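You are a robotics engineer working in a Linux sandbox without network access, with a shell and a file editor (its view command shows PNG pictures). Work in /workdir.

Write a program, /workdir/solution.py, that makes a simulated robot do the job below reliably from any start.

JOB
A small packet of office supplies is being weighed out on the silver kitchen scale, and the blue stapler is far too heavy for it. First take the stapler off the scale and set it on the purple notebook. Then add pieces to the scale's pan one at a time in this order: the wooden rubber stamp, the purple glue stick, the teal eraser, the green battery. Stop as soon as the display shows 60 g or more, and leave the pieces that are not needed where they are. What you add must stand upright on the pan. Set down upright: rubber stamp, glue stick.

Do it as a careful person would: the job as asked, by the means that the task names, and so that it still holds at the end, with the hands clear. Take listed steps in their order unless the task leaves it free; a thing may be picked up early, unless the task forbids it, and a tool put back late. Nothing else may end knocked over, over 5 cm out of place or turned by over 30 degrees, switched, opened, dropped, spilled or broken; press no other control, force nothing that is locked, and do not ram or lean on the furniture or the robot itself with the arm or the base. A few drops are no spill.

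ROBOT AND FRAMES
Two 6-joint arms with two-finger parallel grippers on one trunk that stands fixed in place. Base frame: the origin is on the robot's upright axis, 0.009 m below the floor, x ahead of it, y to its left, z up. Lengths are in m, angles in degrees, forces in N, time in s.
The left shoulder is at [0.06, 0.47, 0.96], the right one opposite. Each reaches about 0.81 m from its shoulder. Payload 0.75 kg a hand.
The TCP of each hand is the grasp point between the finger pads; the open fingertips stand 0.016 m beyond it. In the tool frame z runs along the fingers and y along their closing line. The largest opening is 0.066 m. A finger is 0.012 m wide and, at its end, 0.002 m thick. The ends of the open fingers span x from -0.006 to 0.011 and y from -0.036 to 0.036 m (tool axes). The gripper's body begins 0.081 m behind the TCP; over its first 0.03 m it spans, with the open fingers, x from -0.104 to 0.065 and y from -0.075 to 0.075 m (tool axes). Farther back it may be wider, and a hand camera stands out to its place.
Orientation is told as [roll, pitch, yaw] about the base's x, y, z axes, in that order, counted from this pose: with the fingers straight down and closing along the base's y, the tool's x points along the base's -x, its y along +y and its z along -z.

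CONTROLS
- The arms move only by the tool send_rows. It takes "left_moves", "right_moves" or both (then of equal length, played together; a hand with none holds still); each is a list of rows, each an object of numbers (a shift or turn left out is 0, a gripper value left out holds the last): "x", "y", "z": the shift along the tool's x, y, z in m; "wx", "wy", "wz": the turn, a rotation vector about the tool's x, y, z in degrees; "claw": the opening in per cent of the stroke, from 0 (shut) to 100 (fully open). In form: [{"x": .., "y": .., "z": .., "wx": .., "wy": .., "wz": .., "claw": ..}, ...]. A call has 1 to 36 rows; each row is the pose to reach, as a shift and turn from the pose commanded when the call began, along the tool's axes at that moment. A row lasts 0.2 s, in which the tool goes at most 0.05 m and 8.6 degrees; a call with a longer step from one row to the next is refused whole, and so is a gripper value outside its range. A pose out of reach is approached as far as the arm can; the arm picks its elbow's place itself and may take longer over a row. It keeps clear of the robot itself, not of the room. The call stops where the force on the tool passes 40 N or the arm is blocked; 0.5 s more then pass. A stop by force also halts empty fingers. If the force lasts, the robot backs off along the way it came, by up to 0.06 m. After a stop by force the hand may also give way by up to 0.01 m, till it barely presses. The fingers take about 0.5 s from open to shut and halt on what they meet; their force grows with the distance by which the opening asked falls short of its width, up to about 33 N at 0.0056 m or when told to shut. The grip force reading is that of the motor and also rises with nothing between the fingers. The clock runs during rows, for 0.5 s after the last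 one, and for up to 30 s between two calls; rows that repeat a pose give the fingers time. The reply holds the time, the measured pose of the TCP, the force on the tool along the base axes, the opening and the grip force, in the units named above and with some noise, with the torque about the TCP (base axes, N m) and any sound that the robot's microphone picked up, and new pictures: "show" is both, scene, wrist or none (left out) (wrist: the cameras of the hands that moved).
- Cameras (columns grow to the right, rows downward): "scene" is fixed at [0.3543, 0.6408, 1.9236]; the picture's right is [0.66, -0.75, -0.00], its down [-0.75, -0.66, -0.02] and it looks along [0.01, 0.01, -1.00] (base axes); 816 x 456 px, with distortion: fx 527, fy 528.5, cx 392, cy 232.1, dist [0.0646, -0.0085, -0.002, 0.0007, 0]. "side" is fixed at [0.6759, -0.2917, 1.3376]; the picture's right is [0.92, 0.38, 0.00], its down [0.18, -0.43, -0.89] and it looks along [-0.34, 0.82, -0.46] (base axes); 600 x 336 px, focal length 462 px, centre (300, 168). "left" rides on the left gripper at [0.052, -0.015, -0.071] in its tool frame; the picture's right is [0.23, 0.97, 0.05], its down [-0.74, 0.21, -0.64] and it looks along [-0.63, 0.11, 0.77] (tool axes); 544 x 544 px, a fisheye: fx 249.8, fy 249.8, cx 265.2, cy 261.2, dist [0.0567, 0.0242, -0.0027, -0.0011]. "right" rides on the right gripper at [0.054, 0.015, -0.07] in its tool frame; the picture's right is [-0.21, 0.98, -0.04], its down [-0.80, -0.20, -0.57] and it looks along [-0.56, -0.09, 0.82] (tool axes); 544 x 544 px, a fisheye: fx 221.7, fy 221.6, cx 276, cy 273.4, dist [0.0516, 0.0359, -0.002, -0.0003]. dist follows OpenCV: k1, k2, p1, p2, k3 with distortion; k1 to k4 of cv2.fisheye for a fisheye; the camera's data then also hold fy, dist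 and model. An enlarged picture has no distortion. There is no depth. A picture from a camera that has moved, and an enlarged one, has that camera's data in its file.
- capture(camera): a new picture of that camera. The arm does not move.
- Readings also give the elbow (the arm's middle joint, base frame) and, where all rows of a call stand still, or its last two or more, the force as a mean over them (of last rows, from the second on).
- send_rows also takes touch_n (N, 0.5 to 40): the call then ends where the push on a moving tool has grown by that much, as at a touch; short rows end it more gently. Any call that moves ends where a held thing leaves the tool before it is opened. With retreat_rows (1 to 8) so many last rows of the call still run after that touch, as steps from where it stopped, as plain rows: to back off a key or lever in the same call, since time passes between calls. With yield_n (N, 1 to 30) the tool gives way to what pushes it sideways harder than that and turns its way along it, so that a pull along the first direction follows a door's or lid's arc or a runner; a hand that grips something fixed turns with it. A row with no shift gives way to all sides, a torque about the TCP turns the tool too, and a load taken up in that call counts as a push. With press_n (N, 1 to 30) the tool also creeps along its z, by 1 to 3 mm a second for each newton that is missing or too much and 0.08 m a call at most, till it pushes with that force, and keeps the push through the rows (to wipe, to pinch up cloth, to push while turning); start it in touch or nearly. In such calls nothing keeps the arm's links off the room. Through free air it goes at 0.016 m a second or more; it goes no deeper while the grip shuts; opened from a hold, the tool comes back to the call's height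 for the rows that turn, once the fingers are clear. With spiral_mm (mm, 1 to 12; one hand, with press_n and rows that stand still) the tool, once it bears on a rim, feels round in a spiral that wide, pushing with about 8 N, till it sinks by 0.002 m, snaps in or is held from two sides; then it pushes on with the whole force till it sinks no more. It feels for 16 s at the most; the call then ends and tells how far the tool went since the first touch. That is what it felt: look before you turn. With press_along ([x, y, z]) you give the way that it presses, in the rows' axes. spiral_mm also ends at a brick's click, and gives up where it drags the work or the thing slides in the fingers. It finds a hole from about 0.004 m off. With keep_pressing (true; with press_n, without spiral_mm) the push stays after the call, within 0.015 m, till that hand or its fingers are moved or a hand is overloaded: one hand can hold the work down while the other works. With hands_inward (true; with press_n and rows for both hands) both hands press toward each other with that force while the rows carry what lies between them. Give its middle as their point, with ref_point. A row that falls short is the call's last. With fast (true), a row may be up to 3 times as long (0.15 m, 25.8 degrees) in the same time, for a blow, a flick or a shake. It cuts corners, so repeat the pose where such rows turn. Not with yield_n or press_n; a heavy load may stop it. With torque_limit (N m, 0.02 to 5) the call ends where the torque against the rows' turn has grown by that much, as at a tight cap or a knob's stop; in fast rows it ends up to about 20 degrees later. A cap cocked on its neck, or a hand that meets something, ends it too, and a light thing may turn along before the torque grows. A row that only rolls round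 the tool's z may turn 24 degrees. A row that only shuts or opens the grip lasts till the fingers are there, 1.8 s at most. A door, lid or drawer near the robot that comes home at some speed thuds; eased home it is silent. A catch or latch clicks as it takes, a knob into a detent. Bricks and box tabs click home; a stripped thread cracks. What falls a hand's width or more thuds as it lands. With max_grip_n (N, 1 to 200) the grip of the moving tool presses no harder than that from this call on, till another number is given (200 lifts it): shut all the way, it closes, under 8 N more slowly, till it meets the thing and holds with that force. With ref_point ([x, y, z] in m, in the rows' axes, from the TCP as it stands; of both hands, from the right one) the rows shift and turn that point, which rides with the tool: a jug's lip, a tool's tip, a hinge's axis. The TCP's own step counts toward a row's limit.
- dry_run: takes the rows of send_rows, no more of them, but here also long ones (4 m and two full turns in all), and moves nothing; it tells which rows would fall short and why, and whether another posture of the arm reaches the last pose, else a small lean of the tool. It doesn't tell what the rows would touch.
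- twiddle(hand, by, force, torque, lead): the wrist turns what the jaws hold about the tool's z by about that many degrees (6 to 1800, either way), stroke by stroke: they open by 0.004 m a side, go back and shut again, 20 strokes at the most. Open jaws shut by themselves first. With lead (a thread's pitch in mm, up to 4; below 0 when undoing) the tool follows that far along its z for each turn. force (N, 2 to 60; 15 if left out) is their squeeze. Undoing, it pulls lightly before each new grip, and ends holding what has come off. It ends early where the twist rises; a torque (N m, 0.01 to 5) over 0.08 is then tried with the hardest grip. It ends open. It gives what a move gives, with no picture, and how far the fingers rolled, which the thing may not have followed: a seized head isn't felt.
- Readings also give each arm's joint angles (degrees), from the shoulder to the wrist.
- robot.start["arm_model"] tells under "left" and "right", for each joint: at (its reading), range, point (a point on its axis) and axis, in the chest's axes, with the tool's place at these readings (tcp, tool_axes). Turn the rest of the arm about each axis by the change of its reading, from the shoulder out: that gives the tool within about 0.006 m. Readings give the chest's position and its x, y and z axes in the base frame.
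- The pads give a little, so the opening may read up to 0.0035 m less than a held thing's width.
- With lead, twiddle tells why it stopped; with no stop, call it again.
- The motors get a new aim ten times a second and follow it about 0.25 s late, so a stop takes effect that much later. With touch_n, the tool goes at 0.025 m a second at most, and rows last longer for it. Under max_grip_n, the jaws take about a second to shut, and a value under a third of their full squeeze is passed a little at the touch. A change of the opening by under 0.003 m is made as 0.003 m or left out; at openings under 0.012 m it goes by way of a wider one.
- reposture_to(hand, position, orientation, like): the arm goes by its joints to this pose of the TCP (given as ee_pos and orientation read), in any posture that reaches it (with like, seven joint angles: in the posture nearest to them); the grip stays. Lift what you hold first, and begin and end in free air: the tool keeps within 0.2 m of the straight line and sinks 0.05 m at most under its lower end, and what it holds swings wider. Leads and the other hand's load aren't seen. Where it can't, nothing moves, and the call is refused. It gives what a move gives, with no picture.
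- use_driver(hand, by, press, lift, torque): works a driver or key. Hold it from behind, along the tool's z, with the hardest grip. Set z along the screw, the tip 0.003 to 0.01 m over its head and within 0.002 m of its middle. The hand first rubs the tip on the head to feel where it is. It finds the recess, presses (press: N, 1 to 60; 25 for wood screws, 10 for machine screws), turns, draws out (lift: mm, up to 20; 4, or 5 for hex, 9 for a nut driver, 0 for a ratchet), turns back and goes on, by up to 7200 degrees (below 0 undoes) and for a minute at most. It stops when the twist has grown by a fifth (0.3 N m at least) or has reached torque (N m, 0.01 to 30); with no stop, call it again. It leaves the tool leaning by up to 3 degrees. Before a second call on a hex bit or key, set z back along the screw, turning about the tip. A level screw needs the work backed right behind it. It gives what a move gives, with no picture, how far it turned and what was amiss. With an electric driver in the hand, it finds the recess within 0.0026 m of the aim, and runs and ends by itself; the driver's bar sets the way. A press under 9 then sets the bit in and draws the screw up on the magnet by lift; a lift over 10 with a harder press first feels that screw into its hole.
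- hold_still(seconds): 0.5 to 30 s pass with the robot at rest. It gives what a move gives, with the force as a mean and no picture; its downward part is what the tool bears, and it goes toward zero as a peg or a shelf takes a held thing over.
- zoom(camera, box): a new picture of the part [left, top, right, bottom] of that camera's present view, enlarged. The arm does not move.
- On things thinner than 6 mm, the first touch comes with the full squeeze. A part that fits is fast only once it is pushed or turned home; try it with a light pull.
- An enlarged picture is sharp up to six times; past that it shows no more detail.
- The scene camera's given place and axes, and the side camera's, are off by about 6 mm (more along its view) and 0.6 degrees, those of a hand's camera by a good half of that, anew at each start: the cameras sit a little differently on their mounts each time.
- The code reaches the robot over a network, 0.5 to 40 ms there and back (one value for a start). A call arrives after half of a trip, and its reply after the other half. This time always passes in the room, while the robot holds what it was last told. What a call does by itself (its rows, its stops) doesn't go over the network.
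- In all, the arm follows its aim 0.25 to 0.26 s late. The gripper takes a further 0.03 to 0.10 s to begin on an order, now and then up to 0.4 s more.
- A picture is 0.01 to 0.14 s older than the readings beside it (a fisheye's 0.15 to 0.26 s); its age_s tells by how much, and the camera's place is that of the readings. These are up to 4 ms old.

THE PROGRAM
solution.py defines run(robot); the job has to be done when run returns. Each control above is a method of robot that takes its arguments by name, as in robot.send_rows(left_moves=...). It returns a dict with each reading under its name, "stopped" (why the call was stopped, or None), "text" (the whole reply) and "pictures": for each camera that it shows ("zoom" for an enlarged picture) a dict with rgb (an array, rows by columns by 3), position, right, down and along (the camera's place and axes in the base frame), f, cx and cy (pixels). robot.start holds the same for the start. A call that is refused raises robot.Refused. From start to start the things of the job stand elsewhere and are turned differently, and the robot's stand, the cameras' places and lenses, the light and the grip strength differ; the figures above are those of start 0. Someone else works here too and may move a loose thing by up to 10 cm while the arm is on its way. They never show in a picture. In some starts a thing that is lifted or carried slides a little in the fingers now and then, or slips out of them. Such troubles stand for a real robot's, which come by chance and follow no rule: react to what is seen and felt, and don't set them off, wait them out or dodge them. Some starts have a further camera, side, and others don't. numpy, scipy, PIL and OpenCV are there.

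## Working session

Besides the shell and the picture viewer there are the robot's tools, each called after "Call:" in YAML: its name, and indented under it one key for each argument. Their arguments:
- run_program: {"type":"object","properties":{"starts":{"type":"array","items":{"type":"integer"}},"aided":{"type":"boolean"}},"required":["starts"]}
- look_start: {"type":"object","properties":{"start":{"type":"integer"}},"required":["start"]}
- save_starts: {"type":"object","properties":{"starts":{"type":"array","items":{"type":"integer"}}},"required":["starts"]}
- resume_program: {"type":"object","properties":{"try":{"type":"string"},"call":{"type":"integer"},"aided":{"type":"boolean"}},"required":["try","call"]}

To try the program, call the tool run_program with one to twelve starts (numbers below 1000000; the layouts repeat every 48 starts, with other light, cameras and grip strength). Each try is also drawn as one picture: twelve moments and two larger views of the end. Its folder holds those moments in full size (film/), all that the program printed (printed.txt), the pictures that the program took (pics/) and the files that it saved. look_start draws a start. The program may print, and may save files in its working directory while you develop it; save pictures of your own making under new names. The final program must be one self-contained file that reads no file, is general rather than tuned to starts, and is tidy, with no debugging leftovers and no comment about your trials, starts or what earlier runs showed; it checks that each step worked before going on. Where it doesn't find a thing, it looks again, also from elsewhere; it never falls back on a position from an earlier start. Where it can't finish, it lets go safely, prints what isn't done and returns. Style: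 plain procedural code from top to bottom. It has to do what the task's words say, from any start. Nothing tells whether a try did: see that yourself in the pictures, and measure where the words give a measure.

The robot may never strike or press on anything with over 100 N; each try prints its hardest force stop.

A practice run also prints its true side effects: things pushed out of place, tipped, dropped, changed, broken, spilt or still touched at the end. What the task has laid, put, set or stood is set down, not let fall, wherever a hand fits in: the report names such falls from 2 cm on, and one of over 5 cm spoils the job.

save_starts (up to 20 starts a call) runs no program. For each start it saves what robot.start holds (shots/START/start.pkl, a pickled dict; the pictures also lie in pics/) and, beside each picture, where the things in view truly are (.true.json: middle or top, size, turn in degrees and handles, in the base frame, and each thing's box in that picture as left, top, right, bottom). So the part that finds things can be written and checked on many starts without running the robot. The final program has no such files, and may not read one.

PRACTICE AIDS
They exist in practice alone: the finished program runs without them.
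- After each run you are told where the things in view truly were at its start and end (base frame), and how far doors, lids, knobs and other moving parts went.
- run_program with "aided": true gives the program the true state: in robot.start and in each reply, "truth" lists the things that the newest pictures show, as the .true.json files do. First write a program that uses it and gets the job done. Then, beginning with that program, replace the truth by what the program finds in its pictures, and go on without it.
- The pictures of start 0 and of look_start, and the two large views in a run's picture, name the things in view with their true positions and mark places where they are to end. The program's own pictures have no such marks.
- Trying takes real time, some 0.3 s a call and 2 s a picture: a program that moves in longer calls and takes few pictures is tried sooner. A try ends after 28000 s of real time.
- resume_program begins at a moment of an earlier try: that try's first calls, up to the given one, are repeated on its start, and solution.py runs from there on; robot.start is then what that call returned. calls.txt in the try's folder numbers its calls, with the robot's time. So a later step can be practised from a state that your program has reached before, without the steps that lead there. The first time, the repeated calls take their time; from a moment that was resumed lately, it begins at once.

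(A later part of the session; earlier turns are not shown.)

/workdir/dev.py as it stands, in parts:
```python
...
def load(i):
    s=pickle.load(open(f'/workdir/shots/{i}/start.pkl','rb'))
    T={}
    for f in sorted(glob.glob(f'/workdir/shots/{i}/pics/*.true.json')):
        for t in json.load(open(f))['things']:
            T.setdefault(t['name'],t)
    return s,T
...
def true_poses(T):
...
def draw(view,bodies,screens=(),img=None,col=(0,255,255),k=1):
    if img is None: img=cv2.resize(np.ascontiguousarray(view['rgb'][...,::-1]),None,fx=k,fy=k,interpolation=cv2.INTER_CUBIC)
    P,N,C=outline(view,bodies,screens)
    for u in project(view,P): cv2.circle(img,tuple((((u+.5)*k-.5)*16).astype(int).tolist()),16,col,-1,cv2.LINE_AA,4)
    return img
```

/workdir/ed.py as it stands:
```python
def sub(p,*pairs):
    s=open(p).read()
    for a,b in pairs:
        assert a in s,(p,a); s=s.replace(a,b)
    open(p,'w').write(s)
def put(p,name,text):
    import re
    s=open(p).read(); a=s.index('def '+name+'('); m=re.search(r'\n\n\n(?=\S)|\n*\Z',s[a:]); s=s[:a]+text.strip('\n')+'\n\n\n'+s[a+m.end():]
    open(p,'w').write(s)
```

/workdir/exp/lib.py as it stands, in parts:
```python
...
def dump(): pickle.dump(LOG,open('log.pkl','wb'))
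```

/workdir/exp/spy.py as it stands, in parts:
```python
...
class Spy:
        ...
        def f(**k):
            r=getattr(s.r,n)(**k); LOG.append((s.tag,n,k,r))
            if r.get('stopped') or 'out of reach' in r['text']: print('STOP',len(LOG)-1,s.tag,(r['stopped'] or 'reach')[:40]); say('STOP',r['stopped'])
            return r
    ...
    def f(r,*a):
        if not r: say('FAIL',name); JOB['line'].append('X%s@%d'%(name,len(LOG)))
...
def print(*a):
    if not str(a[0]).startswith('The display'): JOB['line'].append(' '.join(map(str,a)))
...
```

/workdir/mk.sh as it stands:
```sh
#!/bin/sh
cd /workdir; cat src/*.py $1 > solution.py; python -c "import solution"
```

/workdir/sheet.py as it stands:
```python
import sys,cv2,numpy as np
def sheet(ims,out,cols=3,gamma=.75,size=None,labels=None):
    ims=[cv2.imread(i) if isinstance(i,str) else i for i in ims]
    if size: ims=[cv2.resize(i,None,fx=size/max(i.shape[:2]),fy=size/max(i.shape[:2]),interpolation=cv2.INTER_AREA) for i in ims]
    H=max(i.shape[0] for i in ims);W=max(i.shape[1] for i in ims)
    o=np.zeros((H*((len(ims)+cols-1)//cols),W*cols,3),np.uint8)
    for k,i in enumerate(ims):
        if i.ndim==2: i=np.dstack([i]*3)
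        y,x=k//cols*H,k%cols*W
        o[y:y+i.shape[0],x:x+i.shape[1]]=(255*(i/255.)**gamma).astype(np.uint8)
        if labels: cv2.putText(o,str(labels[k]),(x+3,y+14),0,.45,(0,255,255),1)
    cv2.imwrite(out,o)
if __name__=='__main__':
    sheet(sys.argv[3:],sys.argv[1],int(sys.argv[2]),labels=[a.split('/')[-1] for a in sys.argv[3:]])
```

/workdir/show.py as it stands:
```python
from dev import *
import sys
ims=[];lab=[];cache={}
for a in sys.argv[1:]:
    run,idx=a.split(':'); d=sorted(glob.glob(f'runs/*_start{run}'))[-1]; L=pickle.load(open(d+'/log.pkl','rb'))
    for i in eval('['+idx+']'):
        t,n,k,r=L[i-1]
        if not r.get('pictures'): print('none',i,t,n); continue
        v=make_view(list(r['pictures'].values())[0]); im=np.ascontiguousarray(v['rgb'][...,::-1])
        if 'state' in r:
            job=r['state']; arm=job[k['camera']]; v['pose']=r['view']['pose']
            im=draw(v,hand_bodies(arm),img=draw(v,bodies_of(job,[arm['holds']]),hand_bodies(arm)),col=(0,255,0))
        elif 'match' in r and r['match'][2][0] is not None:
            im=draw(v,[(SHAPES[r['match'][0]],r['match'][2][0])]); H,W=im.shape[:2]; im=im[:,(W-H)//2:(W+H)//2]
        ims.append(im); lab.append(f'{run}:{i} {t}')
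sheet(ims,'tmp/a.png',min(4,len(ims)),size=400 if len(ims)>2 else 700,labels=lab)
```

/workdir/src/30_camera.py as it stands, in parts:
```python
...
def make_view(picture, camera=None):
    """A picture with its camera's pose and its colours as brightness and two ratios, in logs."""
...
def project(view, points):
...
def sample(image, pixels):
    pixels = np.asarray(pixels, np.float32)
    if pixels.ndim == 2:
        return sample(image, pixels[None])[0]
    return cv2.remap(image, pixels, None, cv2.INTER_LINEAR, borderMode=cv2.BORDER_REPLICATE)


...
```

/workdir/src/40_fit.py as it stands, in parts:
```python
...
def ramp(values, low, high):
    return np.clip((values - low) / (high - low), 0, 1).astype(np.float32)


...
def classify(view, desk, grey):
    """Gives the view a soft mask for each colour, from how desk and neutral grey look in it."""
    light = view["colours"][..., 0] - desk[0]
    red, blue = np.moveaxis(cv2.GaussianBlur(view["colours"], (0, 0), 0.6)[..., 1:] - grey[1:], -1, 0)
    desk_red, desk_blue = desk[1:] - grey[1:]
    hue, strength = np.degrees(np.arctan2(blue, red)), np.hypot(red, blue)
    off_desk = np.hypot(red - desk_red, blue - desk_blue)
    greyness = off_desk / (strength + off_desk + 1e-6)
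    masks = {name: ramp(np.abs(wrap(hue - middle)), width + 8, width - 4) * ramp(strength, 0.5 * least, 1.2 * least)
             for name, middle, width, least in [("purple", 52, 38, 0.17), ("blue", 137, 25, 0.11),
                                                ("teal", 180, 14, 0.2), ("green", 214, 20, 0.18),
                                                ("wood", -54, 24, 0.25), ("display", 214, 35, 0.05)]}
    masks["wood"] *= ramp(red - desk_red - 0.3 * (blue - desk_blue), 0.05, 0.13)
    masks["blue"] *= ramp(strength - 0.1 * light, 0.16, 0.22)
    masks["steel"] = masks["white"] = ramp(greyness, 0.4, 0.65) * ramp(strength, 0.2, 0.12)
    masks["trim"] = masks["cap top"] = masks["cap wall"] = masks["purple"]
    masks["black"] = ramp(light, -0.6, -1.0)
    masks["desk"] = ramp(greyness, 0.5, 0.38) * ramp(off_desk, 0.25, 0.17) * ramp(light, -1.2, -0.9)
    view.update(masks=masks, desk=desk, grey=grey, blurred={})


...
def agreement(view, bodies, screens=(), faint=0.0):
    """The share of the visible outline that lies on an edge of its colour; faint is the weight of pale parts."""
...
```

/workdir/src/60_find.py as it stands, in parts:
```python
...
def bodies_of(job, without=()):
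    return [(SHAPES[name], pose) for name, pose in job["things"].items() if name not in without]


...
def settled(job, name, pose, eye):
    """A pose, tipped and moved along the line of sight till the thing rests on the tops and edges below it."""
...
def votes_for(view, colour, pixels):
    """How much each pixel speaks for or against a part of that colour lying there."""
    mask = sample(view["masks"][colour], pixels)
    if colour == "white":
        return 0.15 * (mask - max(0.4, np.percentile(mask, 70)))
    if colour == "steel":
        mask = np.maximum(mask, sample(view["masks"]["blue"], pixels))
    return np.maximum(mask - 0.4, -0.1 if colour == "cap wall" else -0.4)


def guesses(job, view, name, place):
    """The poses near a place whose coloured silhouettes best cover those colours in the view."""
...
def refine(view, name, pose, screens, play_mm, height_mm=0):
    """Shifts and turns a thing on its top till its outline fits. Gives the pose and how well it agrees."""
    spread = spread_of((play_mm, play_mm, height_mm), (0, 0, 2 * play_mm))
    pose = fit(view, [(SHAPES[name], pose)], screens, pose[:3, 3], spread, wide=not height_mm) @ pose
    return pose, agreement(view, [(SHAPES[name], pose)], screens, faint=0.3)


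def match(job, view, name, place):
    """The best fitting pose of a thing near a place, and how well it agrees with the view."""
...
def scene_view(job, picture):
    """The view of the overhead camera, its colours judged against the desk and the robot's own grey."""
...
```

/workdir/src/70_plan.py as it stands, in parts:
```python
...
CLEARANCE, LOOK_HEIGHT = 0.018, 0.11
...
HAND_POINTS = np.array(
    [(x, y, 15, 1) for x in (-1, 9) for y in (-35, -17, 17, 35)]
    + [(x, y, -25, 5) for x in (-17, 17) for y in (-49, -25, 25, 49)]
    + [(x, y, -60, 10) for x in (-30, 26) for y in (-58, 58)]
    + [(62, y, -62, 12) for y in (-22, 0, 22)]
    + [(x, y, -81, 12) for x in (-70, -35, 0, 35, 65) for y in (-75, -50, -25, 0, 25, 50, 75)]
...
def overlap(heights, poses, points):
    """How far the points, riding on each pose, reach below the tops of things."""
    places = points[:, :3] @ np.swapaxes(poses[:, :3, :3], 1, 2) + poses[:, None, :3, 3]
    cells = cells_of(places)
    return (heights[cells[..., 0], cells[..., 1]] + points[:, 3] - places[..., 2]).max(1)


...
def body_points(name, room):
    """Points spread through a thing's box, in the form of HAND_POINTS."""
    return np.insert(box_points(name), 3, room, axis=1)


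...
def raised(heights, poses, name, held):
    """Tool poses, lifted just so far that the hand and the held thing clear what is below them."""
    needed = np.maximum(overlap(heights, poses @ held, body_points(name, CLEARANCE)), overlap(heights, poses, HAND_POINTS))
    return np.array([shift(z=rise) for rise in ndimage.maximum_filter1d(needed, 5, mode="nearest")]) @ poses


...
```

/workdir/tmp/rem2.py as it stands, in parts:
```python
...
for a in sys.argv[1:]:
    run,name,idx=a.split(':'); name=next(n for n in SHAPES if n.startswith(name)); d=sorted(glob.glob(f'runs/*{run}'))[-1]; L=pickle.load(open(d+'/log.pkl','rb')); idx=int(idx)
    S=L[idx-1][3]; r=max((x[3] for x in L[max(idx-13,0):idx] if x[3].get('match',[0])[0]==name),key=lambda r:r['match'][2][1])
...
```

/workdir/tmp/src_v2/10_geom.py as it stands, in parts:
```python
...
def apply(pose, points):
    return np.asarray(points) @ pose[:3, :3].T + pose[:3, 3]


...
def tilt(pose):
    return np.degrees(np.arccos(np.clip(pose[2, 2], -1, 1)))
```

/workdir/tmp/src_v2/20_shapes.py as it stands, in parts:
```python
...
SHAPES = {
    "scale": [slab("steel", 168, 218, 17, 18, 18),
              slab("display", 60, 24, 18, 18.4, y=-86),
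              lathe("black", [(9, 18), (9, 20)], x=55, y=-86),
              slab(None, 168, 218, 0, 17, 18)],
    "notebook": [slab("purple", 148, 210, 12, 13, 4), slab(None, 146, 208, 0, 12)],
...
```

```bash
cd /workdir && sed -n 150,156p src/70_plan.py && python - <<'EOF'
from ed import *
sub('src/70_plan.py',
 ('''    needed = np.maximum(overlap(heights, poses @ held, body_points(name, CLEARANCE)), overlap(heights, poses, HAND_POINTS))
''','''    needed = np.maximum(overlap(heights, poses @ held, body_points(name, CLEARANCE)),
                        overlap(heights, poses, HAND_POINTS))
'''))
EOF
./mk.sh exp/spy.py; sed -n 205,225p runs/019_start142/calls.txt | cut -c1-120; echo; sed -n 128,142p runs/019_start143/calls.txt | cut -c1-120
```

```text
def raised(heights, poses, name, held):
    """Tool poses, lifted just so far that the hand and the held thing clear what is below them."""
    needed = np.maximum(overlap(heights, poses @ held, body_points(name, CLEARANCE)), overlap(heights, poses, HAND_POINTS))
    return np.array([shift(z=rise) for rise in ndimage.maximum_filter1d(needed, 5, mode="nearest")]) @ poses


205 240.4 s send_rows
206 241.5 s send_rows
207 242.6 s send_rows
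208 243.8 s send_rows
209 244.7 s send_rows
210 247.1 s send_rows
211 249.2 s send_rows
212 254.7 s send_rows
213 254.7 s capture
214 254.8 s zoom
215 255.1 s zoom
216 255.3 s zoom
217 255.5 s zoom
218 255.9 s zoom
219 256.4 s zoom
220 256.6 s zoom
221 263.8 s send_rows
222 263.8 s capture
223 266.2 s send_rows
224 266.2 s capture
225 268.2 s send_rows

128 134.1 s capture
129 135.4 s send_rows
130 135.4 s capture
131 137.8 s send_rows
132 139.6 s send_rows
133 141.7 s send_rows
134 147.4 s send_rows
135 147.5 s capture
136 147.6 s zoom
137 147.9 s zoom
138 148.1 s zoom
139 148.4 s zoom
140 148.7 s zoom
141 149.3 s zoom
142 149.6 s zoom
```

Call:
resume_program:
  try: "019_start142"
  call: 213

```text
start 142: the program ran to its end; ended at 503 s after 246 calls; force stops 0; side effects: none; picture: runs/020_start142/film.png
truly, at the start (base frame, m): stapler middle [0.513, 0.042, 0.776], turned -93.0 degrees; notebook middle [0.371, 0.257, 0.748], turned 14.0 degrees; rubber stamp middle [0.328, 0.072, 0.781], turned -178.0 degrees; kitchen scale pan top [0.513, 0.042, 0.76], turned -93.0 degrees; glue stick middle [0.369, -0.213, 0.79], turned -121.0 degrees; punch lever middle [0.499, -0.224, 0.807], turned to -0.0 degrees (shut 0.0, open 30.0); eraser middle [0.301, -0.031, 0.747], turned -48.0 degrees; kitchen scale tare button middle [0.407, -0.008, 0.761], slid to -0.0 (shut 0.0, open 0.002); punch pins middle [0.476, -0.249, 0.783], slid to -0.0 (shut 0.0, open 0.008); stapler arm middle [0.506, 0.042, 0.798], turned to -0.0 degrees (shut 0.0, open 6.0); hole punch middle [0.492, -0.231, 0.765], turned -44.0 degrees; battery middle [0.527, -0.121, 0.749], turned -66.0 degrees; kitchen scale middle [0.495, 0.043, 0.751], turned -93.0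 degrees; clear key middle [0.642, -0.151, 0.757], slid to -0.0 (shut 0.0, open 0.002); zero key middle [0.641, -0.178, 0.757], slid to -0.0 (shut 0.0, open 0.002); equals key middle [0.64, -0.205, 0.757], slid to -0.0 (shut 0.0, open 0.002)
truly, at the end (base frame, m): stapler middle [0.374, 0.255, 0.771], turned -18.0 degrees; notebook middle [0.371, 0.258, 0.748], turned 14.0 degrees; rubber stamp middle [0.533, 0.071, 0.799], turned 179.0 degrees; kitchen scale pan top [0.513, 0.042, 0.76], turned -93.0 degrees; glue stick middle [0.483, 0.015, 0.808], turned -140.0 degrees; punch lever middle [0.499, -0.224, 0.807], turned to -0.0 degrees (shut 0.0, open 30.0); stapler arm middle [0.372, 0.249, 0.793], turned to -0.0 degrees (shut 0.0, open 6.0); document middle [0.537, 0.539, 0.743], its own corners [[0.403, 0.663, 0.742], [0.376, 0.455, 0.744], [0.67, 0.416, 0.742], [0.698, 0.624, 0.744]], 100% lying open; document middle [0.568, 0.574, 0.743], its own corners [[0.436, 0.699, 0.743], [0.406, 0.491, 0.742], [0.701, 0.45, 0.742], [0.73, 0.657, 0.748]], 100% lying open; hole punch middle [0.492, -0.231, 0.765], turned -44.0 degrees
truly, parts that move: punch lever turns from 0 (shut) to 30 (open) degrees: -0 at the start, -0 to -0 on the way, -0 at the end; kitchen scale tare button slides from 0 (shut) to 2 (open) mm: -0 at the start, -0 to -0 on the way, -0 at the end; punch pins slides from 0 (shut) to 8 (open) mm: -0 at the start, -0 to -0 on the way, -0 at the end; stapler arm turns from 0 (shut) to 6 (open) degrees: -0 at the start, -0 to -0 on the way, -0 at the end; clear key slides from 0 (shut) to 2 (open) mm: -0 at the start, -0 to -0 on the way, -0 at the end; zero key slides from 0 (shut) to 2 (open) mm: -0 at the start, -0 to -0 on the way, -0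 at the end; equals key slides from 0 (shut) to 2 (open) mm: -0 at the start, -0 to -0 on the way, -0 at the end; one key slides from 0 (shut) to 2 (open) mm: -0 at the start, -0 to -0 on the way, -0 at the end
=12 | stamp l5 s21/15 g-0 HANDVIEW stamp l2 g0 HANDVIEW =45 | glue  r4 s22/1 g2 HANDVIEW =85 | Done.
```

Call:
resume_program:
  try: "019_start143"
  call: 135

```text
start 143: the program ran to its end; ended at 282 s after 136 calls; force stops 0; side effects: none; picture: runs/021_start143/film.png
truly, at the start (base frame, m): stapler middle [0.515, -0.014, 0.774], turned -78.0 degrees; notebook middle [0.398, 0.212, 0.746], turned 3.0 degrees; rubber stamp middle [0.265, 0.05, 0.779], turned -36.0 degrees; kitchen scale pan top [0.515, -0.014, 0.758], turned -78.0 degrees; glue stick middle [0.324, -0.174, 0.788], turned 122.0 degrees; stapler arm middle [0.508, -0.016, 0.797], turned to -0.0 degrees (shut 0.0, open 6.0); eraser middle [0.3, -0.067, 0.746], turned -83.0 degrees; kitchen scale middle [0.498, -0.018, 0.749], turned -78.0 degrees; kitchen scale tare button middle [0.425, -0.09, 0.759], slid to -0.0 (shut 0.0, open 0.002); battery middle [0.51, -0.176, 0.747], turned -55.0 degrees; punch lever middle [0.509, -0.324, 0.806], turned to -0.0 degrees (shut 0.0, open 30.0); document middle [0.582, 0.468, 0.741], its own corners [[0.458, 0.601, 0.74], [0.416, 0.396, 0.742], [0.707, 0.335, 0.74], [0.749, 0.541, 0.742]], 100% lying open; document middle [0.679, 0.368, 0.741], its own corners [[0.502, 0.409, 0.741], [0.582, 0.214, 0.743], [0.856, 0.327, 0.744], [0.777, 0.521, 0.744]], 100% lying open; document middle [0.702, 0.349, 0.742], its own corners [[0.525, 0.39, 0.743], [0.605, 0.195, 0.741], [0.879, 0.309, 0.745], [0.799, 0.503,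 0.743]], 100% lying open; hole punch middle [0.5, -0.325, 0.763], turned -85.0 degrees
truly, at the end (base frame, m): stapler middle [0.424, 0.212, 0.771], turned 5.0 degrees; notebook middle [0.398, 0.213, 0.746], turned 3.0 degrees; rubber stamp middle [0.527, 0.019, 0.797], turned 30.0 degrees; kitchen scale pan top [0.515, -0.014, 0.758], turned -78.0 degrees; glue stick middle [0.495, -0.048, 0.806], turned 94.0 degrees; punch pins middle [0.476, -0.327, 0.782], slid to -0.0 (shut 0.0, open 0.008); punch lever middle [0.509, -0.324, 0.806], turned to -0.0 degrees (shut 0.0, open 30.0); hole punch middle [0.5, -0.325, 0.763], turned -85.0 degrees; document middle [0.582, 0.468, 0.741], its own corners [[0.458, 0.601, 0.74], [0.416, 0.396, 0.742], [0.707, 0.335, 0.74], [0.749, 0.541, 0.742]], 100% lying open; plus key middle [0.606, -0.375, 0.755], slid to -0.0 (shut 0.0, open 0.002); equals key middle [0.605, -0.348, 0.755], slid to -0.0 (shut 0.0, open 0.002)
truly, parts that move: stapler arm turns from 0 (shut) to 6 (open) degrees: -0 at the start, -0 to 0.5 on the way, -0 at the end; kitchen scale tare button slides from 0 (shut) to 2 (open) mm: -0 at the start, -0 to -0 on the way, -0 at the end; punch lever turns from 0 (shut) to 30 (open) degrees: -0 at the start, -0 to -0 on the way, -0 at the end; plus key slides from 0 (shut) to 2 (open) mm: -0 at the start, -0 to -0 on the way, -0 at the end; equals key slides from 0 (shut) to 2 (open) mm: -0 at the start, -0 to -0 on the way, -0 at the end; silver clip jaw turns from 0 (shut) to 30 (open) degrees: -0 at the start, -0 to -0 on the way, -0 at the end; clear key slides from 0 (shut) to 2 (open) mm: -0 at the start, -0 to -0 on the way, -0 at the end; one key slides from 0 (shut) to 2 (open) mm: -0 at the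 start, -0 to -0 on the way, -0 at the end
stapl l7 g-5 =0 | stamp l5 g2 =45 | glue  r3 g3 =85 | Done.
```

```bash
cd /workdir && grep -v look runs/020_start142/trace.txt | cut -c1-330
```

```text
 10 survey True L0.740 sl6 sl80 ne99 sp91 sm62 ge95 es65 bt61  scale[504  39] noteb[383 255] stapl[382 254] stamp[379  65]L glue [ 378 -218] erase[309 -34] batte[ 515 -135]L
 11 weigh 12
 11 PLAN stamp left c4.6 lean 40 to [524  83 758]
 34 lowered gap -0.1
 88 survey True L0.740 sl91 ne99 sp89 sm39 sm36 sm0 ge95 es65 bt60 sl92 ne99 sp88 sm38 sm36 sm0 sm0 ge95 es66 bt60 sl91 ne99 sp90 sm37 sm36 sm0 ge95 es65 bt59 sl91 ne100 sp90 sm38 sm35 sm0 ge95 es66 bt58 sm76  scale[504  39] noteb[383 255] stapl[382 254] glue [ 378 -218] erase[309 -34] batte[ 515 -135]L stamp[526  97]
 88 PLAN stamp left c2.1 lean 30 to [539  68 758]
110 lowered gap 0.5
164 survey True L0.740 sl91 ne100 sp89 sm40 sm35 sm0 ge95 es66 bt59 sl92 ne100 sp89 sm40 sm36 sm0 sm0 ge93 es66 bt60 sl93 ne100 sp89 sm38 sm37 sm0 ge94 es66 bt59 sl93 ne99 sp92 sm37 sm38 sm0 ge95 es64 bt59 sm61  scale[504  39] noteb[383 255] stapl[382 254] glue [ 378 -218] erase[309 -34] batte[ 515 -135]L stamp[543  67]
166 weigh 45
166 PLAN glue stick right c4.0 lean 30 to [491  10 758]
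191 lowered gap 2.2
245 survey True L0.740 sl94 ne100 sp91 sm37 sm39 sm0 ge98 es64 bt59 sl94 ne99 sp89 sm35 sm40 sm0 sm0 ge97 es66 bt60 sl93 ne99 sp92 sm34 sm40 sm0 ge98 es65 bt58 sl94 ne99 sp89 sm44 sm37 sm0 ge98 es64 bt59 sm62  scale[504  39] noteb[383 255] stapl[382 254] glue [491  11] erase[309 -34] batte[ 515 -135]L stamp[542  68]
247 weigh 85
```

View /workdir/runs/020_start142/film.png

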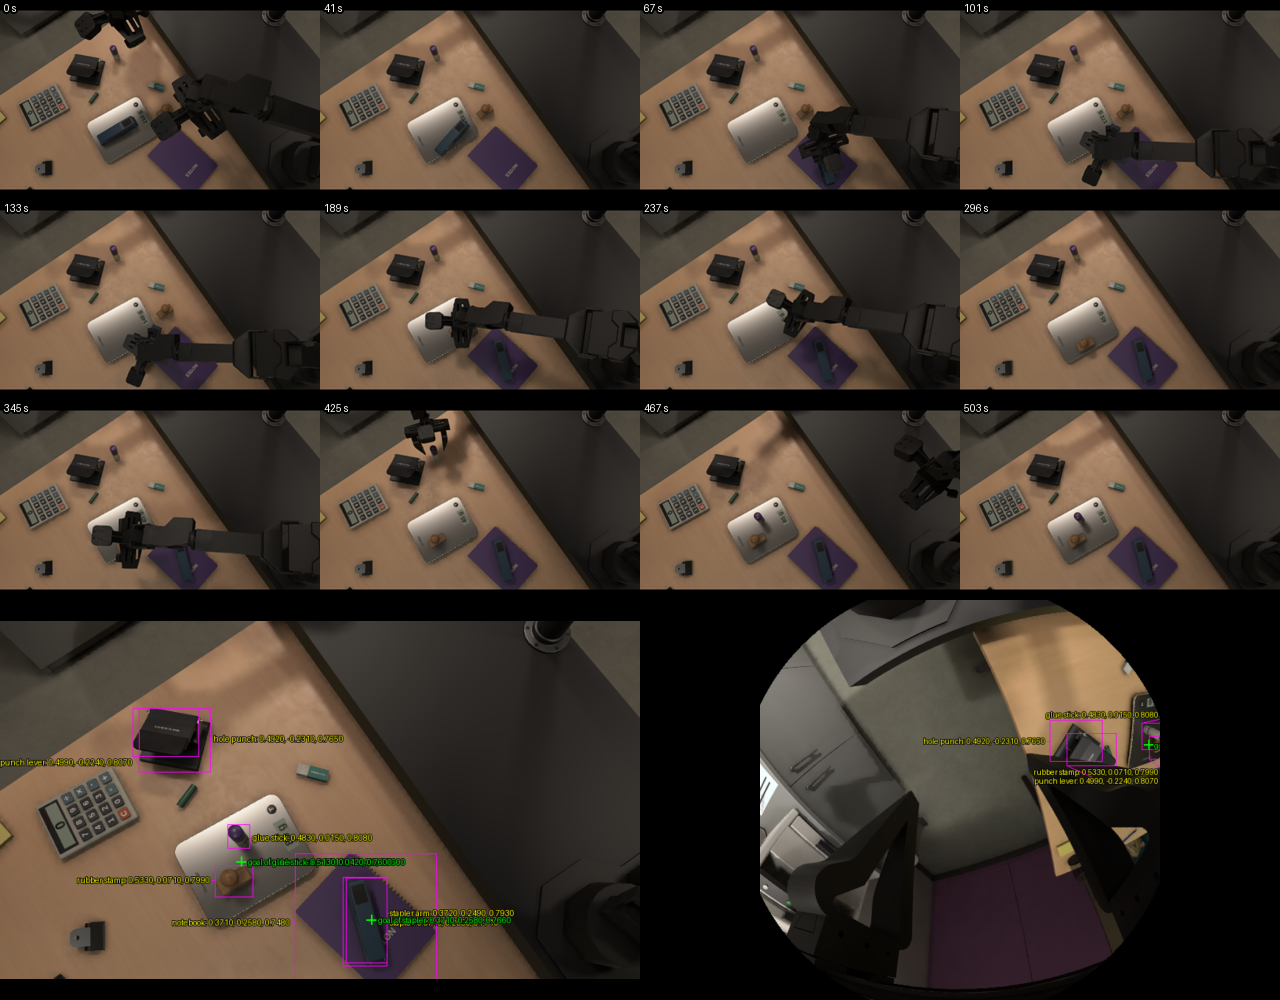

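```bash
cd /workdir && cat masks.py; python - <<'EOF'
import pickle
L=pickle.load(open('/workdir/runs/020_start142/log.pkl','rb'))
print([(i+1,round(r['match'][2][1],2)) for i,(t,m,k,r) in enumerate(L) if r.get('match',[0])[0]=='stamp'])
EOF
python show.py 142:7,43,119,200
```

```text
from dev import *
import sys
ims=[];lab=[]
for a in sys.argv[1:]:
    run,idx=a.split(':'); d=sorted(glob.glob(f'runs/*_start{run}'))[-1]; L=pickle.load(open(d+'/log.pkl','rb'))
    for i in eval('['+idx+']'):
        t,n,k,r=L[i-1]; v=make_view(list(r['pictures'].values())[0])
        S=next(x[3] for x in L[i-1:] if 'survey' in x[3])['scene']
        c=r.get('view',S); classify(v,c['desk'],c['grey']); print(run,i,'desk',c['desk'],'grey',c['grey'],'d-g',(c['desk']-c['grey'])[1:],'scene d-g',(S['desk']-S['grey'])[1:])
        m=sum(v['masks'][q][...,None]*np.array(col) for q,col in (('purple',(255,0,255)),('blue',(255,0,0)),('wood',(0,128,255)),('teal',(128,128,0)),('green',(0,255,0)),('steel',(90,90,90))))
        im=np.clip(m,0,255).astype(np.uint8); rgb=np.ascontiguousarray(v['rgb'][...,::-1])
        if 'state' in r:
            job=r['state']; arm=job[k['camera']]; v['pose']=r['view']['pose']
            rgb=draw(v,hand_bodies(arm),img=draw(v,bodies_of(job,[arm['holds']]),hand_bodies(arm)),col=(0,255,0)); print('mount',difference(inverse(arm['pose'])@v['given'],arm['mount'])*[1e3,1e3,1e3,57,57,57])
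        elif r.get('match') and r['match'][2][0] is not None: rgb=draw(v,[(SHAPES[r['match'][0]],r['match'][2][0])])
        if n=='zoom': H,W=im.shape[:2]; im=im[:,(W-H)//2:(W+H)//2]; rgb=rgb[:,(W-H)//2:(W+H)//2]
        ims+=[rgb,im]; lab+=[f'{run}:{i}','']
sheet(ims,'tmp/a.png',4,size=380,labels=lab)
[(7, 0.62), (42, 0.39), (43, 0.36), (44, 0.0), (55, 0.38), (56, 0.36), (57, 0.0), (58, 0.0), (69, 0.37), (70, 0.36), (71, 0.0), (80, 0.38), (81, 0.35), (82, 0.0), (88, 0.76), (118, 0.4), (119, 0.35), (120, 0.0), (131, 0.4), (132, 0.36), (133, 0.0), (134, 0.0), (145, 0.38), (146, 0.37), (147, 0.0), (156, 0.37), (157, 0.38), (158, 0.0), (164, 0.61), (199, 0.37), (200, 0.39), (201, 0.0), (212, 0.35), (213, 0.4), (214, 0.0), (215, 0.0), (226, 0.34), (227, 0.4), (228, 0.0), (237, 0.44), (238, 0.37), (239, 0.0), (245, 0.62)]
```

View /workdir/tmp/a.png

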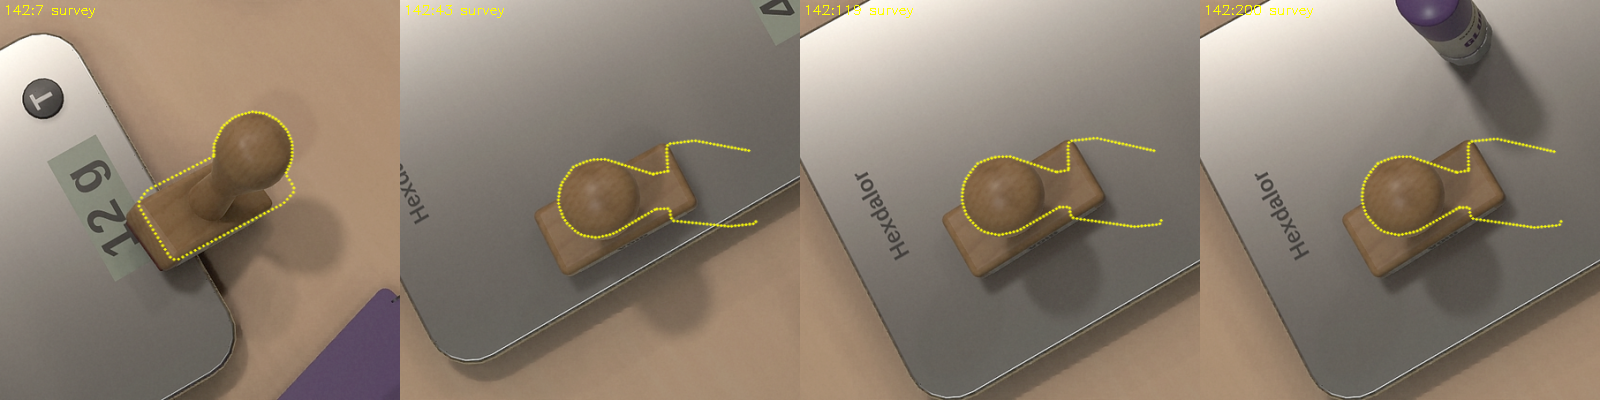

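```bash
cd /workdir && python masks.py 142:43,119 && cat > tmp/cand.py <<'EOF'
from dev import *
import sys
for a in sys.argv[1:]:
    run,idx=a.split(':'); d=sorted(glob.glob(f'runs/*{run}'))[-1]; L=pickle.load(open(d+'/log.pkl','rb')); i=int(idx)-1
    r=L[i][3]; name,place,_=r['match']
    S=next(x[3] for x in L[i:] if 'survey' in x[3]); job=dict(S['survey']); order=list(SHAPES); job['things']={a:b for a,b in job['things'].items() if order.index(a)<order.index(name)}
    z=make_view(r['pictures']['zoom']); classify(z,**S['scene'])
    print(a,name,place)
    for c,p in guesses(job,z,name,place):
        q,s=refine(z,name,p,bodies_of(job),3); print('  cover %.2f tilt %.0f'%(c,tilt(p)),p[:3,3],'score %.2f'%s)
EOF
python -c "exec(open('tmp/cand.py').read())" 142:42 142:43 142:119
```

```text
142 43 desk [ 4.803  0.229 -0.251] grey [ 3.927  0.056 -0.052] d-g [ 0.173 -0.2  ] scene d-g [ 0.173 -0.2  ]
142 119 desk [ 4.801  0.23  -0.251] grey [ 3.924  0.056 -0.052] d-g [ 0.174 -0.199] scene d-g [ 0.174 -0.199]
142:42 stamp [0.523 0.085 0.815]
  cover 1.00 tilt 108 [0.478 0.117 0.793] score 0.38
142:43 stamp [0.525 0.095 0.797]
  cover 1.00 tilt 108 [0.477 0.118 0.793] score 0.35
142:119 stamp [0.545 0.065 0.797]
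  cover 1.00 tilt 108 [0.495 0.088 0.793] score 0.37
```

View /workdir/tmp/a.png

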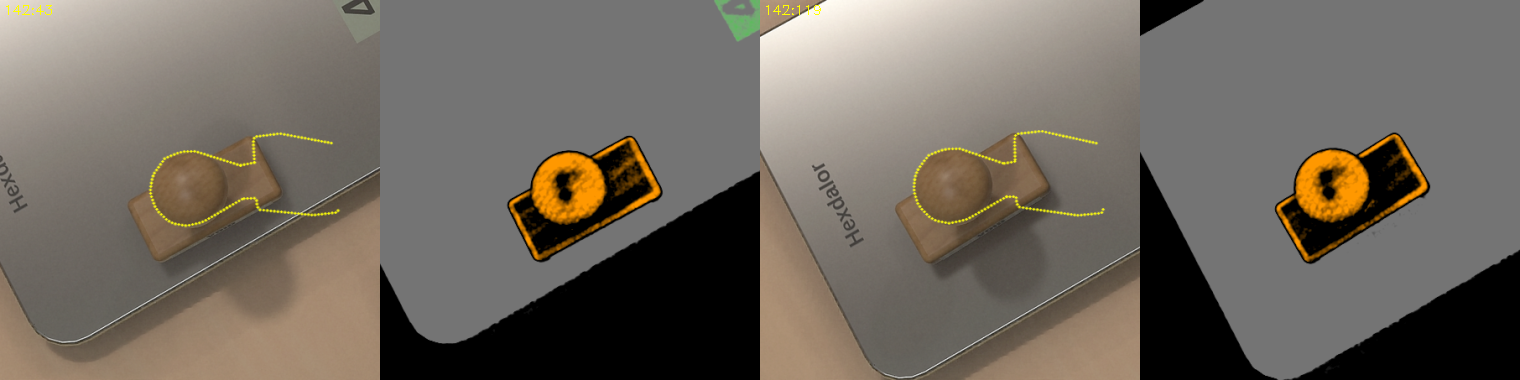

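```bash
cd /workdir && cat > tmp/wood.py <<'EOF'
from dev import *
rows=[]
for i in range(80):
    s,T=load(i); P=true_poses(T)
    if 'stamp' not in P: continue
    job={'level':0.75,'things':{}}
    v=scene_view(job,s['pictures']['scene'])
    dg=(v['desk']-v['grey'])[1:]
    rows.append((dg[0]-0.3*dg[1],'s%d'%i,dg))
for d in sorted(glob.glob('runs/01*')):
    try: L=pickle.load(open(d+'/log.pkl','rb'))
    except Exception: continue
    S=next((x[3] for x in L if 'survey' in x[3] and 'scene' in x[3]),None)
    if S is None: continue
    dg=(S['scene']['desk']-S['scene']['grey'])[1:]
    rows.append((dg[0]-0.3*dg[1],d[5:],dg,[round(100*x[3]['match'][2][1]) for x in L if x[3].get('match',[0])[0]=='stamp'][:8]))
for r in sorted(rows,key=lambda r:-r[0])[:40]: print('%.3f'%r[0],*r[1:])
print(len(rows))
EOF
python -c "exec(open('tmp/wood.py').read())"
```

```text
0.244 013_start126 [ 0.136 -0.359] [98, 97, 74, 71]
0.240 s32 [ 0.177 -0.211]
0.234 019_start142 [ 0.174 -0.2  ] [70, 78, 70, 78, 71, 69, 59, 54]
0.224 s54 [ 0.1   -0.414]
0.217 012_start121 [ 0.129 -0.296] [75, 71, 64, 64]
0.217 s47 [ 0.114 -0.342]
0.216 015_start134 [ 0.141 -0.251] [100, 96, 68, 58, 59, 59, 58]
0.215 015_start132 [ 0.153 -0.207] [100, 95, 96, 32, 78, 83, 95, 96]
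0.215 s68 [ 0.14 -0.25]
0.213 011_start111 [ 0.125 -0.294] [100, 100, 100, 85, 86]
0.212 012_start117 [ 0.149 -0.21 ] [98, 99, 82, 82]
0.208 s44 [ 0.14  -0.226]
0.207 013_start125 [ 0.102 -0.347] [100, 100, 95, 96]
0.206 s6 [ 0.119 -0.291]
0.206 s75 [ 0.104 -0.338]
0.199 s50 [ 0.135 -0.213]
0.198 011_start115 [ 0.122 -0.254] [100, 100, 78, 71]
0.193 s4 [ 0.129 -0.213]
0.190 013_start127 [ 0.067 -0.411] [100, 100, 100, 74, 74]
0.188 s56 [ 0.124 -0.213]
0.187 s28 [ 0.134 -0.177]
0.185 s31 [ 0.126 -0.196]
0.184 011_start110 [ 0.046 -0.463] [99, 96, 99, 100]
0.184 012_start119 [ 0.102 -0.273] [78, 78, 96, 94]
0.180 s77 [ 0.11  -0.234]
0.180 011_start107 [ 0.045 -0.448] [100, 100, 92, 91]
0.177 011_start113 [ 0.122 -0.184] [100, 100, 70, 66]
0.177 s66 [ 0.103 -0.248]
0.176 s55 [ 0.082 -0.312]
0.175 016_start139 [ 0.102 -0.245] [97, 98, 98, 0, 83, 83, 85, 86]
0.175 s19 [ 0.079 -0.32 ]
0.174 013_start128 [ 0.121 -0.176] [100, 100, 99, 99]
0.170 012_start120 [ 0.038 -0.441] [100, 100, 73, 74]
0.170 s7 [ 0.085 -0.283]
0.168 s26 [ 0.119 -0.163]
0.168 s16 [ 0.078 -0.299]
0.167 s53 [ 0.099 -0.228]
0.167 015_start135 [ 0.105 -0.206] [100, 100, 100, 0, 89, 100, 100, 100]
0.164 s52 [ 0.101 -0.21 ]
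0.164 s36 [ 0.067 -0.322]
118
```

```bash
cd /workdir && cat > tmp/collect.py <<'EOF'
from dev import *
out=[]
for d in sorted(glob.glob('runs/0[12]*')):
    try: L=pickle.load(open(d+'/log.pkl','rb'))
    except Exception: continue
    seen=[]
    for i,(t,m,k,r) in enumerate(L):
        if 'match' not in r or k.get('camera')!='scene': continue
        name,place,(p,sc)=r['match']
        S=next((x[3] for x in L[i:] if 'survey' in x[3]),None)
        if S is None or 'scene' not in S or name not in ('stamp','glue stick','stapler') or name not in S['survey']['things']: continue
        final=S['survey']['things'][name]
        if np.linalg.norm(apply(final,SHAPES[name][0]['middle'])[:2]-place[:2])>0.04: continue
        if any(n==name and np.abs(f-final)[:3,3].max()<0.004 for n,f in seen): continue
        seen.append((name,final)); order=list(SHAPES)
        job={'level':S['survey']['level'],'things':{a:b for a,b in S['survey']['things'].items() if order.index(a)<order.index(name)}}
        out.append(dict(tag='%s:%d'%(d[5:8]+d[-4:].replace('t','_'),i+1),name=name,place=place,final=final,job=job,pic=r['pictures']['zoom'],scene=S['scene']))
pickle.dump(out,open('tmp/matches.pkl','wb')); print(len(out),{n:sum(o['name']==n for o in out) for n in SHAPES})
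EOF
python -c "exec(open('tmp/collect.py').read())"
cat > tmp/bench.py <<'EOF'
from dev import *
import sys
name=sys.argv[1]; rows=[]
for o in pickle.load(open('tmp/matches.pkl','rb')):
    if o['name']!=name: continue
    z=make_view(o['pic']); classify(z,**o['scene']); job=o['job']; screens=bodies_of(job); fits=[]
    for cover,pose in guesses(job,z,name,o['place']):
        pose, score = refine(z, name, pose, screens, 3)
        for _ in range(2):
            resting = settled(job, name, pose, z["pose"][:3, 3])
            if np.abs(resting - pose).max() > 1e-4: pose, score = refine(z, name, resting, screens, 3)
        whole = agreement(z, [(SHAPES[name], pose)], screens, faint=1.0)
        fits.append((whole+2*cover-0.1*(tilt(pose)>45),tilt(pose),whole,cover))
    up=max([f for f in fits if f[1]<9],default=(0,0,0,0)); ly=max([f for f in fits if f[1]>=9],default=(0,0,0,0))
    isup=tilt(o['final'])<9
    rows.append(((up[0]-ly[0])*(1 if isup else -1),o['tag'],'UP' if isup else 'L%d'%tilt(o['final']),'up w%.2f c%.2f'%up[2:],'other t%d w%.2f c%.2f'%ly[1:]))
rows.sort()
for r in rows[:int(sys.argv[2])]: print('%.2f'%r[0],*r[1:])
print(len(rows),'median',np.median([r[0] for r in rows]))
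EOF
python -c "exec(open('tmp/bench.py').read())" stamp 16
```

```text
273 {'scale': 0, 'notebook': 0, 'stapler': 94, 'stamp': 94, 'glue stick': 85, 'eraser': 0, 'battery': 0}
-2.29 020_142:118 UP up w0.00 c0.00 other t108 w0.39 c1.00
-2.28 020_142:42 UP up w0.00 c0.00 other t108 w0.38 c1.00
0.33 015_134:74 UP up w0.68 c1.00 other t24 w0.44 c0.96
0.53 011_106:87 UP up w0.78 c1.00 other t21 w0.51 c0.88
0.54 015_134:110 UP up w0.58 c1.00 other t21 w0.27 c0.89
0.55 011_113:92 UP up w0.70 c1.00 other t20 w0.37 c0.89
0.58 012_121:8 UP up w0.75 c1.00 other t108 w0.49 c0.89
0.60 020_142:7 L20 up w0.36 c0.84 other t20 w0.62 c1.00
0.67 019_143:406 UP up w0.95 c1.00 other t20 w0.60 c0.84
0.68 019_142:218 L90 up w0.31 c0.82 other t20 w0.63 c1.00
0.69 019_142:186 UP up w0.69 c1.00 other t108 w0.49 c0.80
0.70 013_126:91 UP up w0.74 c1.00 other t108 w0.56 c0.79
0.73 012_121:89 UP up w0.64 c1.00 other t87 w0.40 c0.80
0.76 013_127:100 UP up w0.74 c1.00 other t20 w0.30 c0.84
0.76 019_142:9 UP up w0.70 c1.00 other t108 w0.46 c0.79
0.81 015_135:99 L90 up w0.35 c0.79 other t87 w0.83 c1.00
94 median 1.195801591873169
```

```bash
cd /workdir && python - <<'EOF'
from ed import *
sub('src/40_fit.py',
 ('''    masks["wood"] *= ramp(red - desk_red''','''    masks["brown"] = masks["wood"] * ramp(light, -0.08, -0.2)
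    masks["wood"] *= ramp(red - desk_red'''))
sub('src/60_find.py',
 ('''    return np.maximum(mask - 0.4, -0.1 if colour == "cap wall" else -0.4)''',
  '''    if colour == "wood":
        mask = np.maximum(mask, 0.35 * sample(view["masks"]["brown"], pixels))
    return np.maximum(mask - 0.4, -0.1 if colour == "cap wall" else -0.4)'''))
EOF
python -c "exec(open('tmp/bench.py').read())" stamp 16 & python -c "exec(open('tmp/bench.py').read())" stapler 10 > tmp/b1.txt; wait; cat tmp/b1.txt;  python -c "exec(open('tmp/bench.py').read())" 'glue stick' 10
```

```text
0.32 015_134:74 UP up w0.68 c1.00 other t24 w0.44 c0.96
0.33 020_142:118 UP up w0.68 c0.98 other t109 w0.45 c0.98
0.47 015_135:99 L90 up w0.36 c0.95 other t87 w0.83 c1.00
0.53 011_106:87 UP up w0.78 c1.00 other t21 w0.51 c0.87
0.54 015_134:110 UP up w0.58 c1.00 other t21 w0.27 c0.89
0.55 011_113:92 UP up w0.70 c1.00 other t20 w0.37 c0.89
0.60 020_142:7 L20 up w0.36 c0.83 other t20 w0.62 c1.00
0.63 011_109:8 UP up w1.00 c1.00 other t15 w0.54 c0.92
0.67 019_143:406 UP up w0.95 c1.00 other t20 w0.60 c0.84
0.69 019_142:218 L90 up w0.31 c0.82 other t20 w0.63 c1.00
0.74 020_142:42 UP up w0.70 c1.00 other t110 w0.44 c0.81
0.77 013_127:100 UP up w0.74 c1.00 other t20 w0.30 c0.84
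0.77 013_126:91 UP up w0.74 c1.00 other t108 w0.56 c0.75
0.80 011_110:8 UP up w0.99 c1.00 other t18 w0.58 c0.80
0.81 012_121:89 UP up w0.64 c1.00 other t87 w0.47 c0.73
0.82 012_118:8 UP up w1.00 c1.00 other t21 w0.46 c0.86
94 median 1.1910369992256165
-2.91 016_137:37 UP up w0.00 c0.00 other t13 w0.91 c1.00
-2.44 015_135:36 UP up w0.00 c0.00 other t19 w0.44 c1.00
0.47 015_133:69 UP up w0.77 c1.00 other t20 w0.46 c0.92
0.76 019_143:110 UP up w0.80 c1.00 other t20 w0.50 c0.77
1.10 014_124:50 UP up w0.94 c1.00 other t15 w0.34 c0.75
2.37 019_143:181 L95 up w0.00 c0.00 other t97 w0.47 c1.00
2.47 017_124:5 L94 up w0.00 c0.00 other t86 w0.57 c1.00
2.54 019_143:263 L95 up w0.00 c0.00 other t97 w0.65 c0.99
2.55 013_124:32 L95 up w0.00 c0.00 other t89 w0.65 c1.00
2.60 013_131:44 UP up w0.60 c1.00 other t0 w0.00 c0.00
94 median 2.9075183868408203
0.47 013_129:141 UP up w0.98 c1.00 other t89 w0.62 c0.99
0.51 013_125:120 UP up w0.98 c1.00 other t86 w0.69 c0.94
0.56 012_123:10 UP up w0.90 c0.93 other t90 w0.31 c1.00
0.62 019_143:452 UP up w0.93 c1.00 other t20 w0.39 c0.96
0.64 011_106:127 UP up w0.97 c0.98 other t86 w0.38 c1.00
0.65 011_115:124 UP up w0.99 c1.00 other t89 w0.57 c0.93
0.68 013_128:135 UP up w0.96 c1.00 other t86 w0.50 c0.94
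0.71 021_143:130 UP up w0.97 c1.00 other t86 w0.46 c0.95
0.72 012_116:132 UP up w0.97 c0.99 other t85 w0.33 c1.00
0.73 015_133:198 UP up w0.96 c0.95 other t86 w0.23 c1.00
85 median 1.0905822277069093
```

```bash
cd /workdir && cat > tmp/showm.py <<'EOF'
from dev import *
import sys
ims=[];lab=[]
M={o['tag']:o for o in pickle.load(open('tmp/matches.pkl','rb'))}
for t in sys.argv[1:]:
    o=M[t]; z=make_view(o['pic']); classify(z,**o['scene']); p,sc=match(o['job'],z,o['name'],o['place'])
    c=project(z,apply(p,SHAPES[o['name']][0]['middle'])).astype(int); k=2
    im=draw(z,[(SHAPES[o['name']],p)],k=k); h=260
    im=cv2.copyMakeBorder(im,h,h,h,h,0)[k*c[1]:k*c[1]+2*h,k*c[0]:k*c[0]+2*h]
    ims.append(im); lab.append('%s %.2f t%.0f'%(t,sc,tilt(p)))
sheet(ims,'tmp/a.png',4,size=400,labels=lab)
EOF
python -c "exec(open('tmp/showm.py').read())" 015_134:74 015_134:110 011_113:92 020_142:118 012_121:89 012_121:8 013_126:91 013_127:100
```

```text
(no output)
```

View /workdir/tmp/a.png

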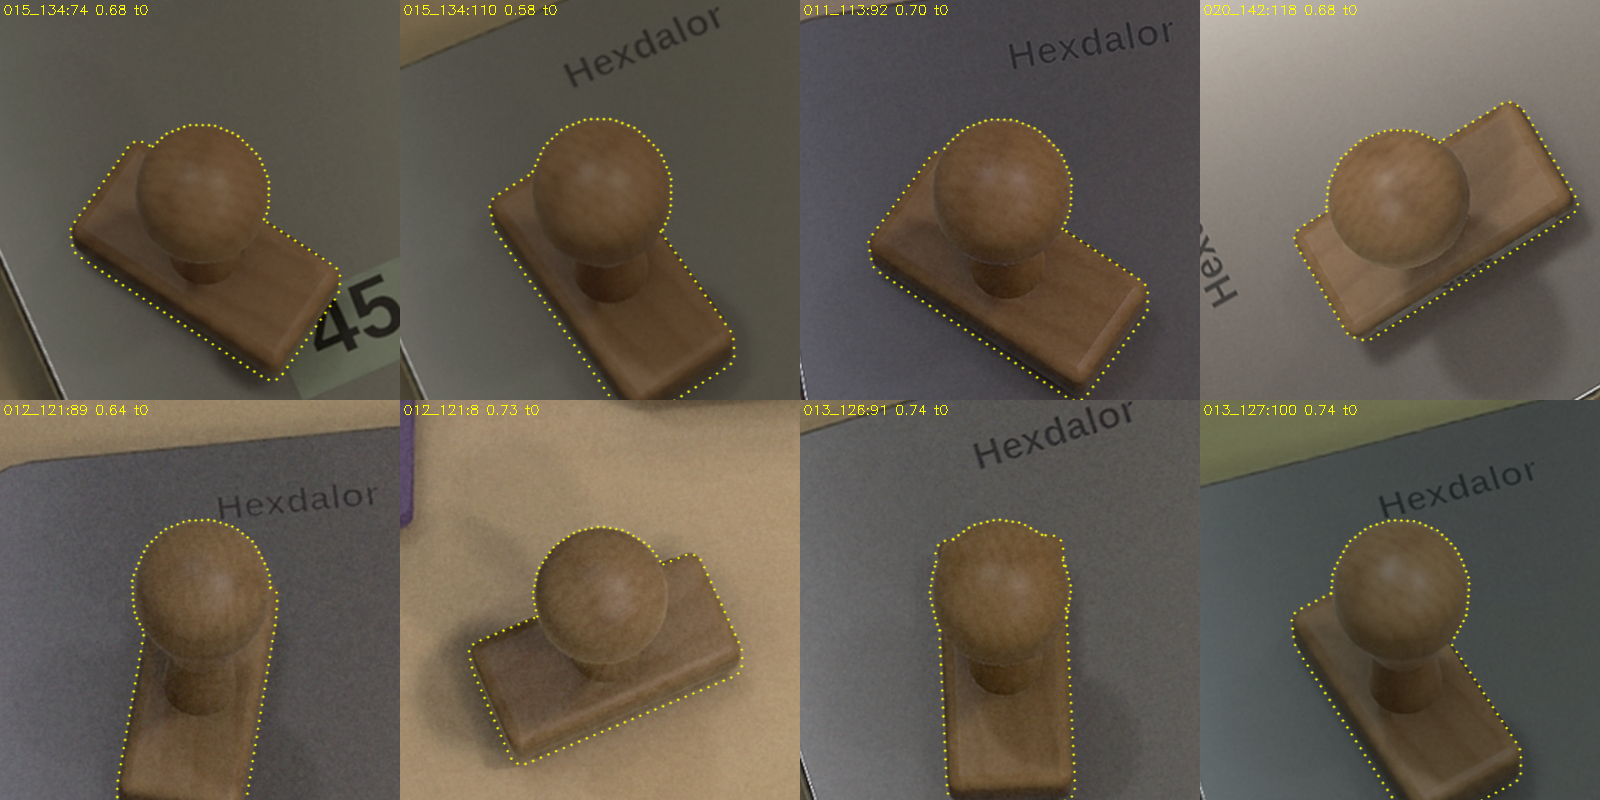

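```bash
cd /workdir && ./mk.sh exp/spy.py && df -h /workdir | tail -1
```

```text
/dev/vda        252G   11G   71G  14% /
```

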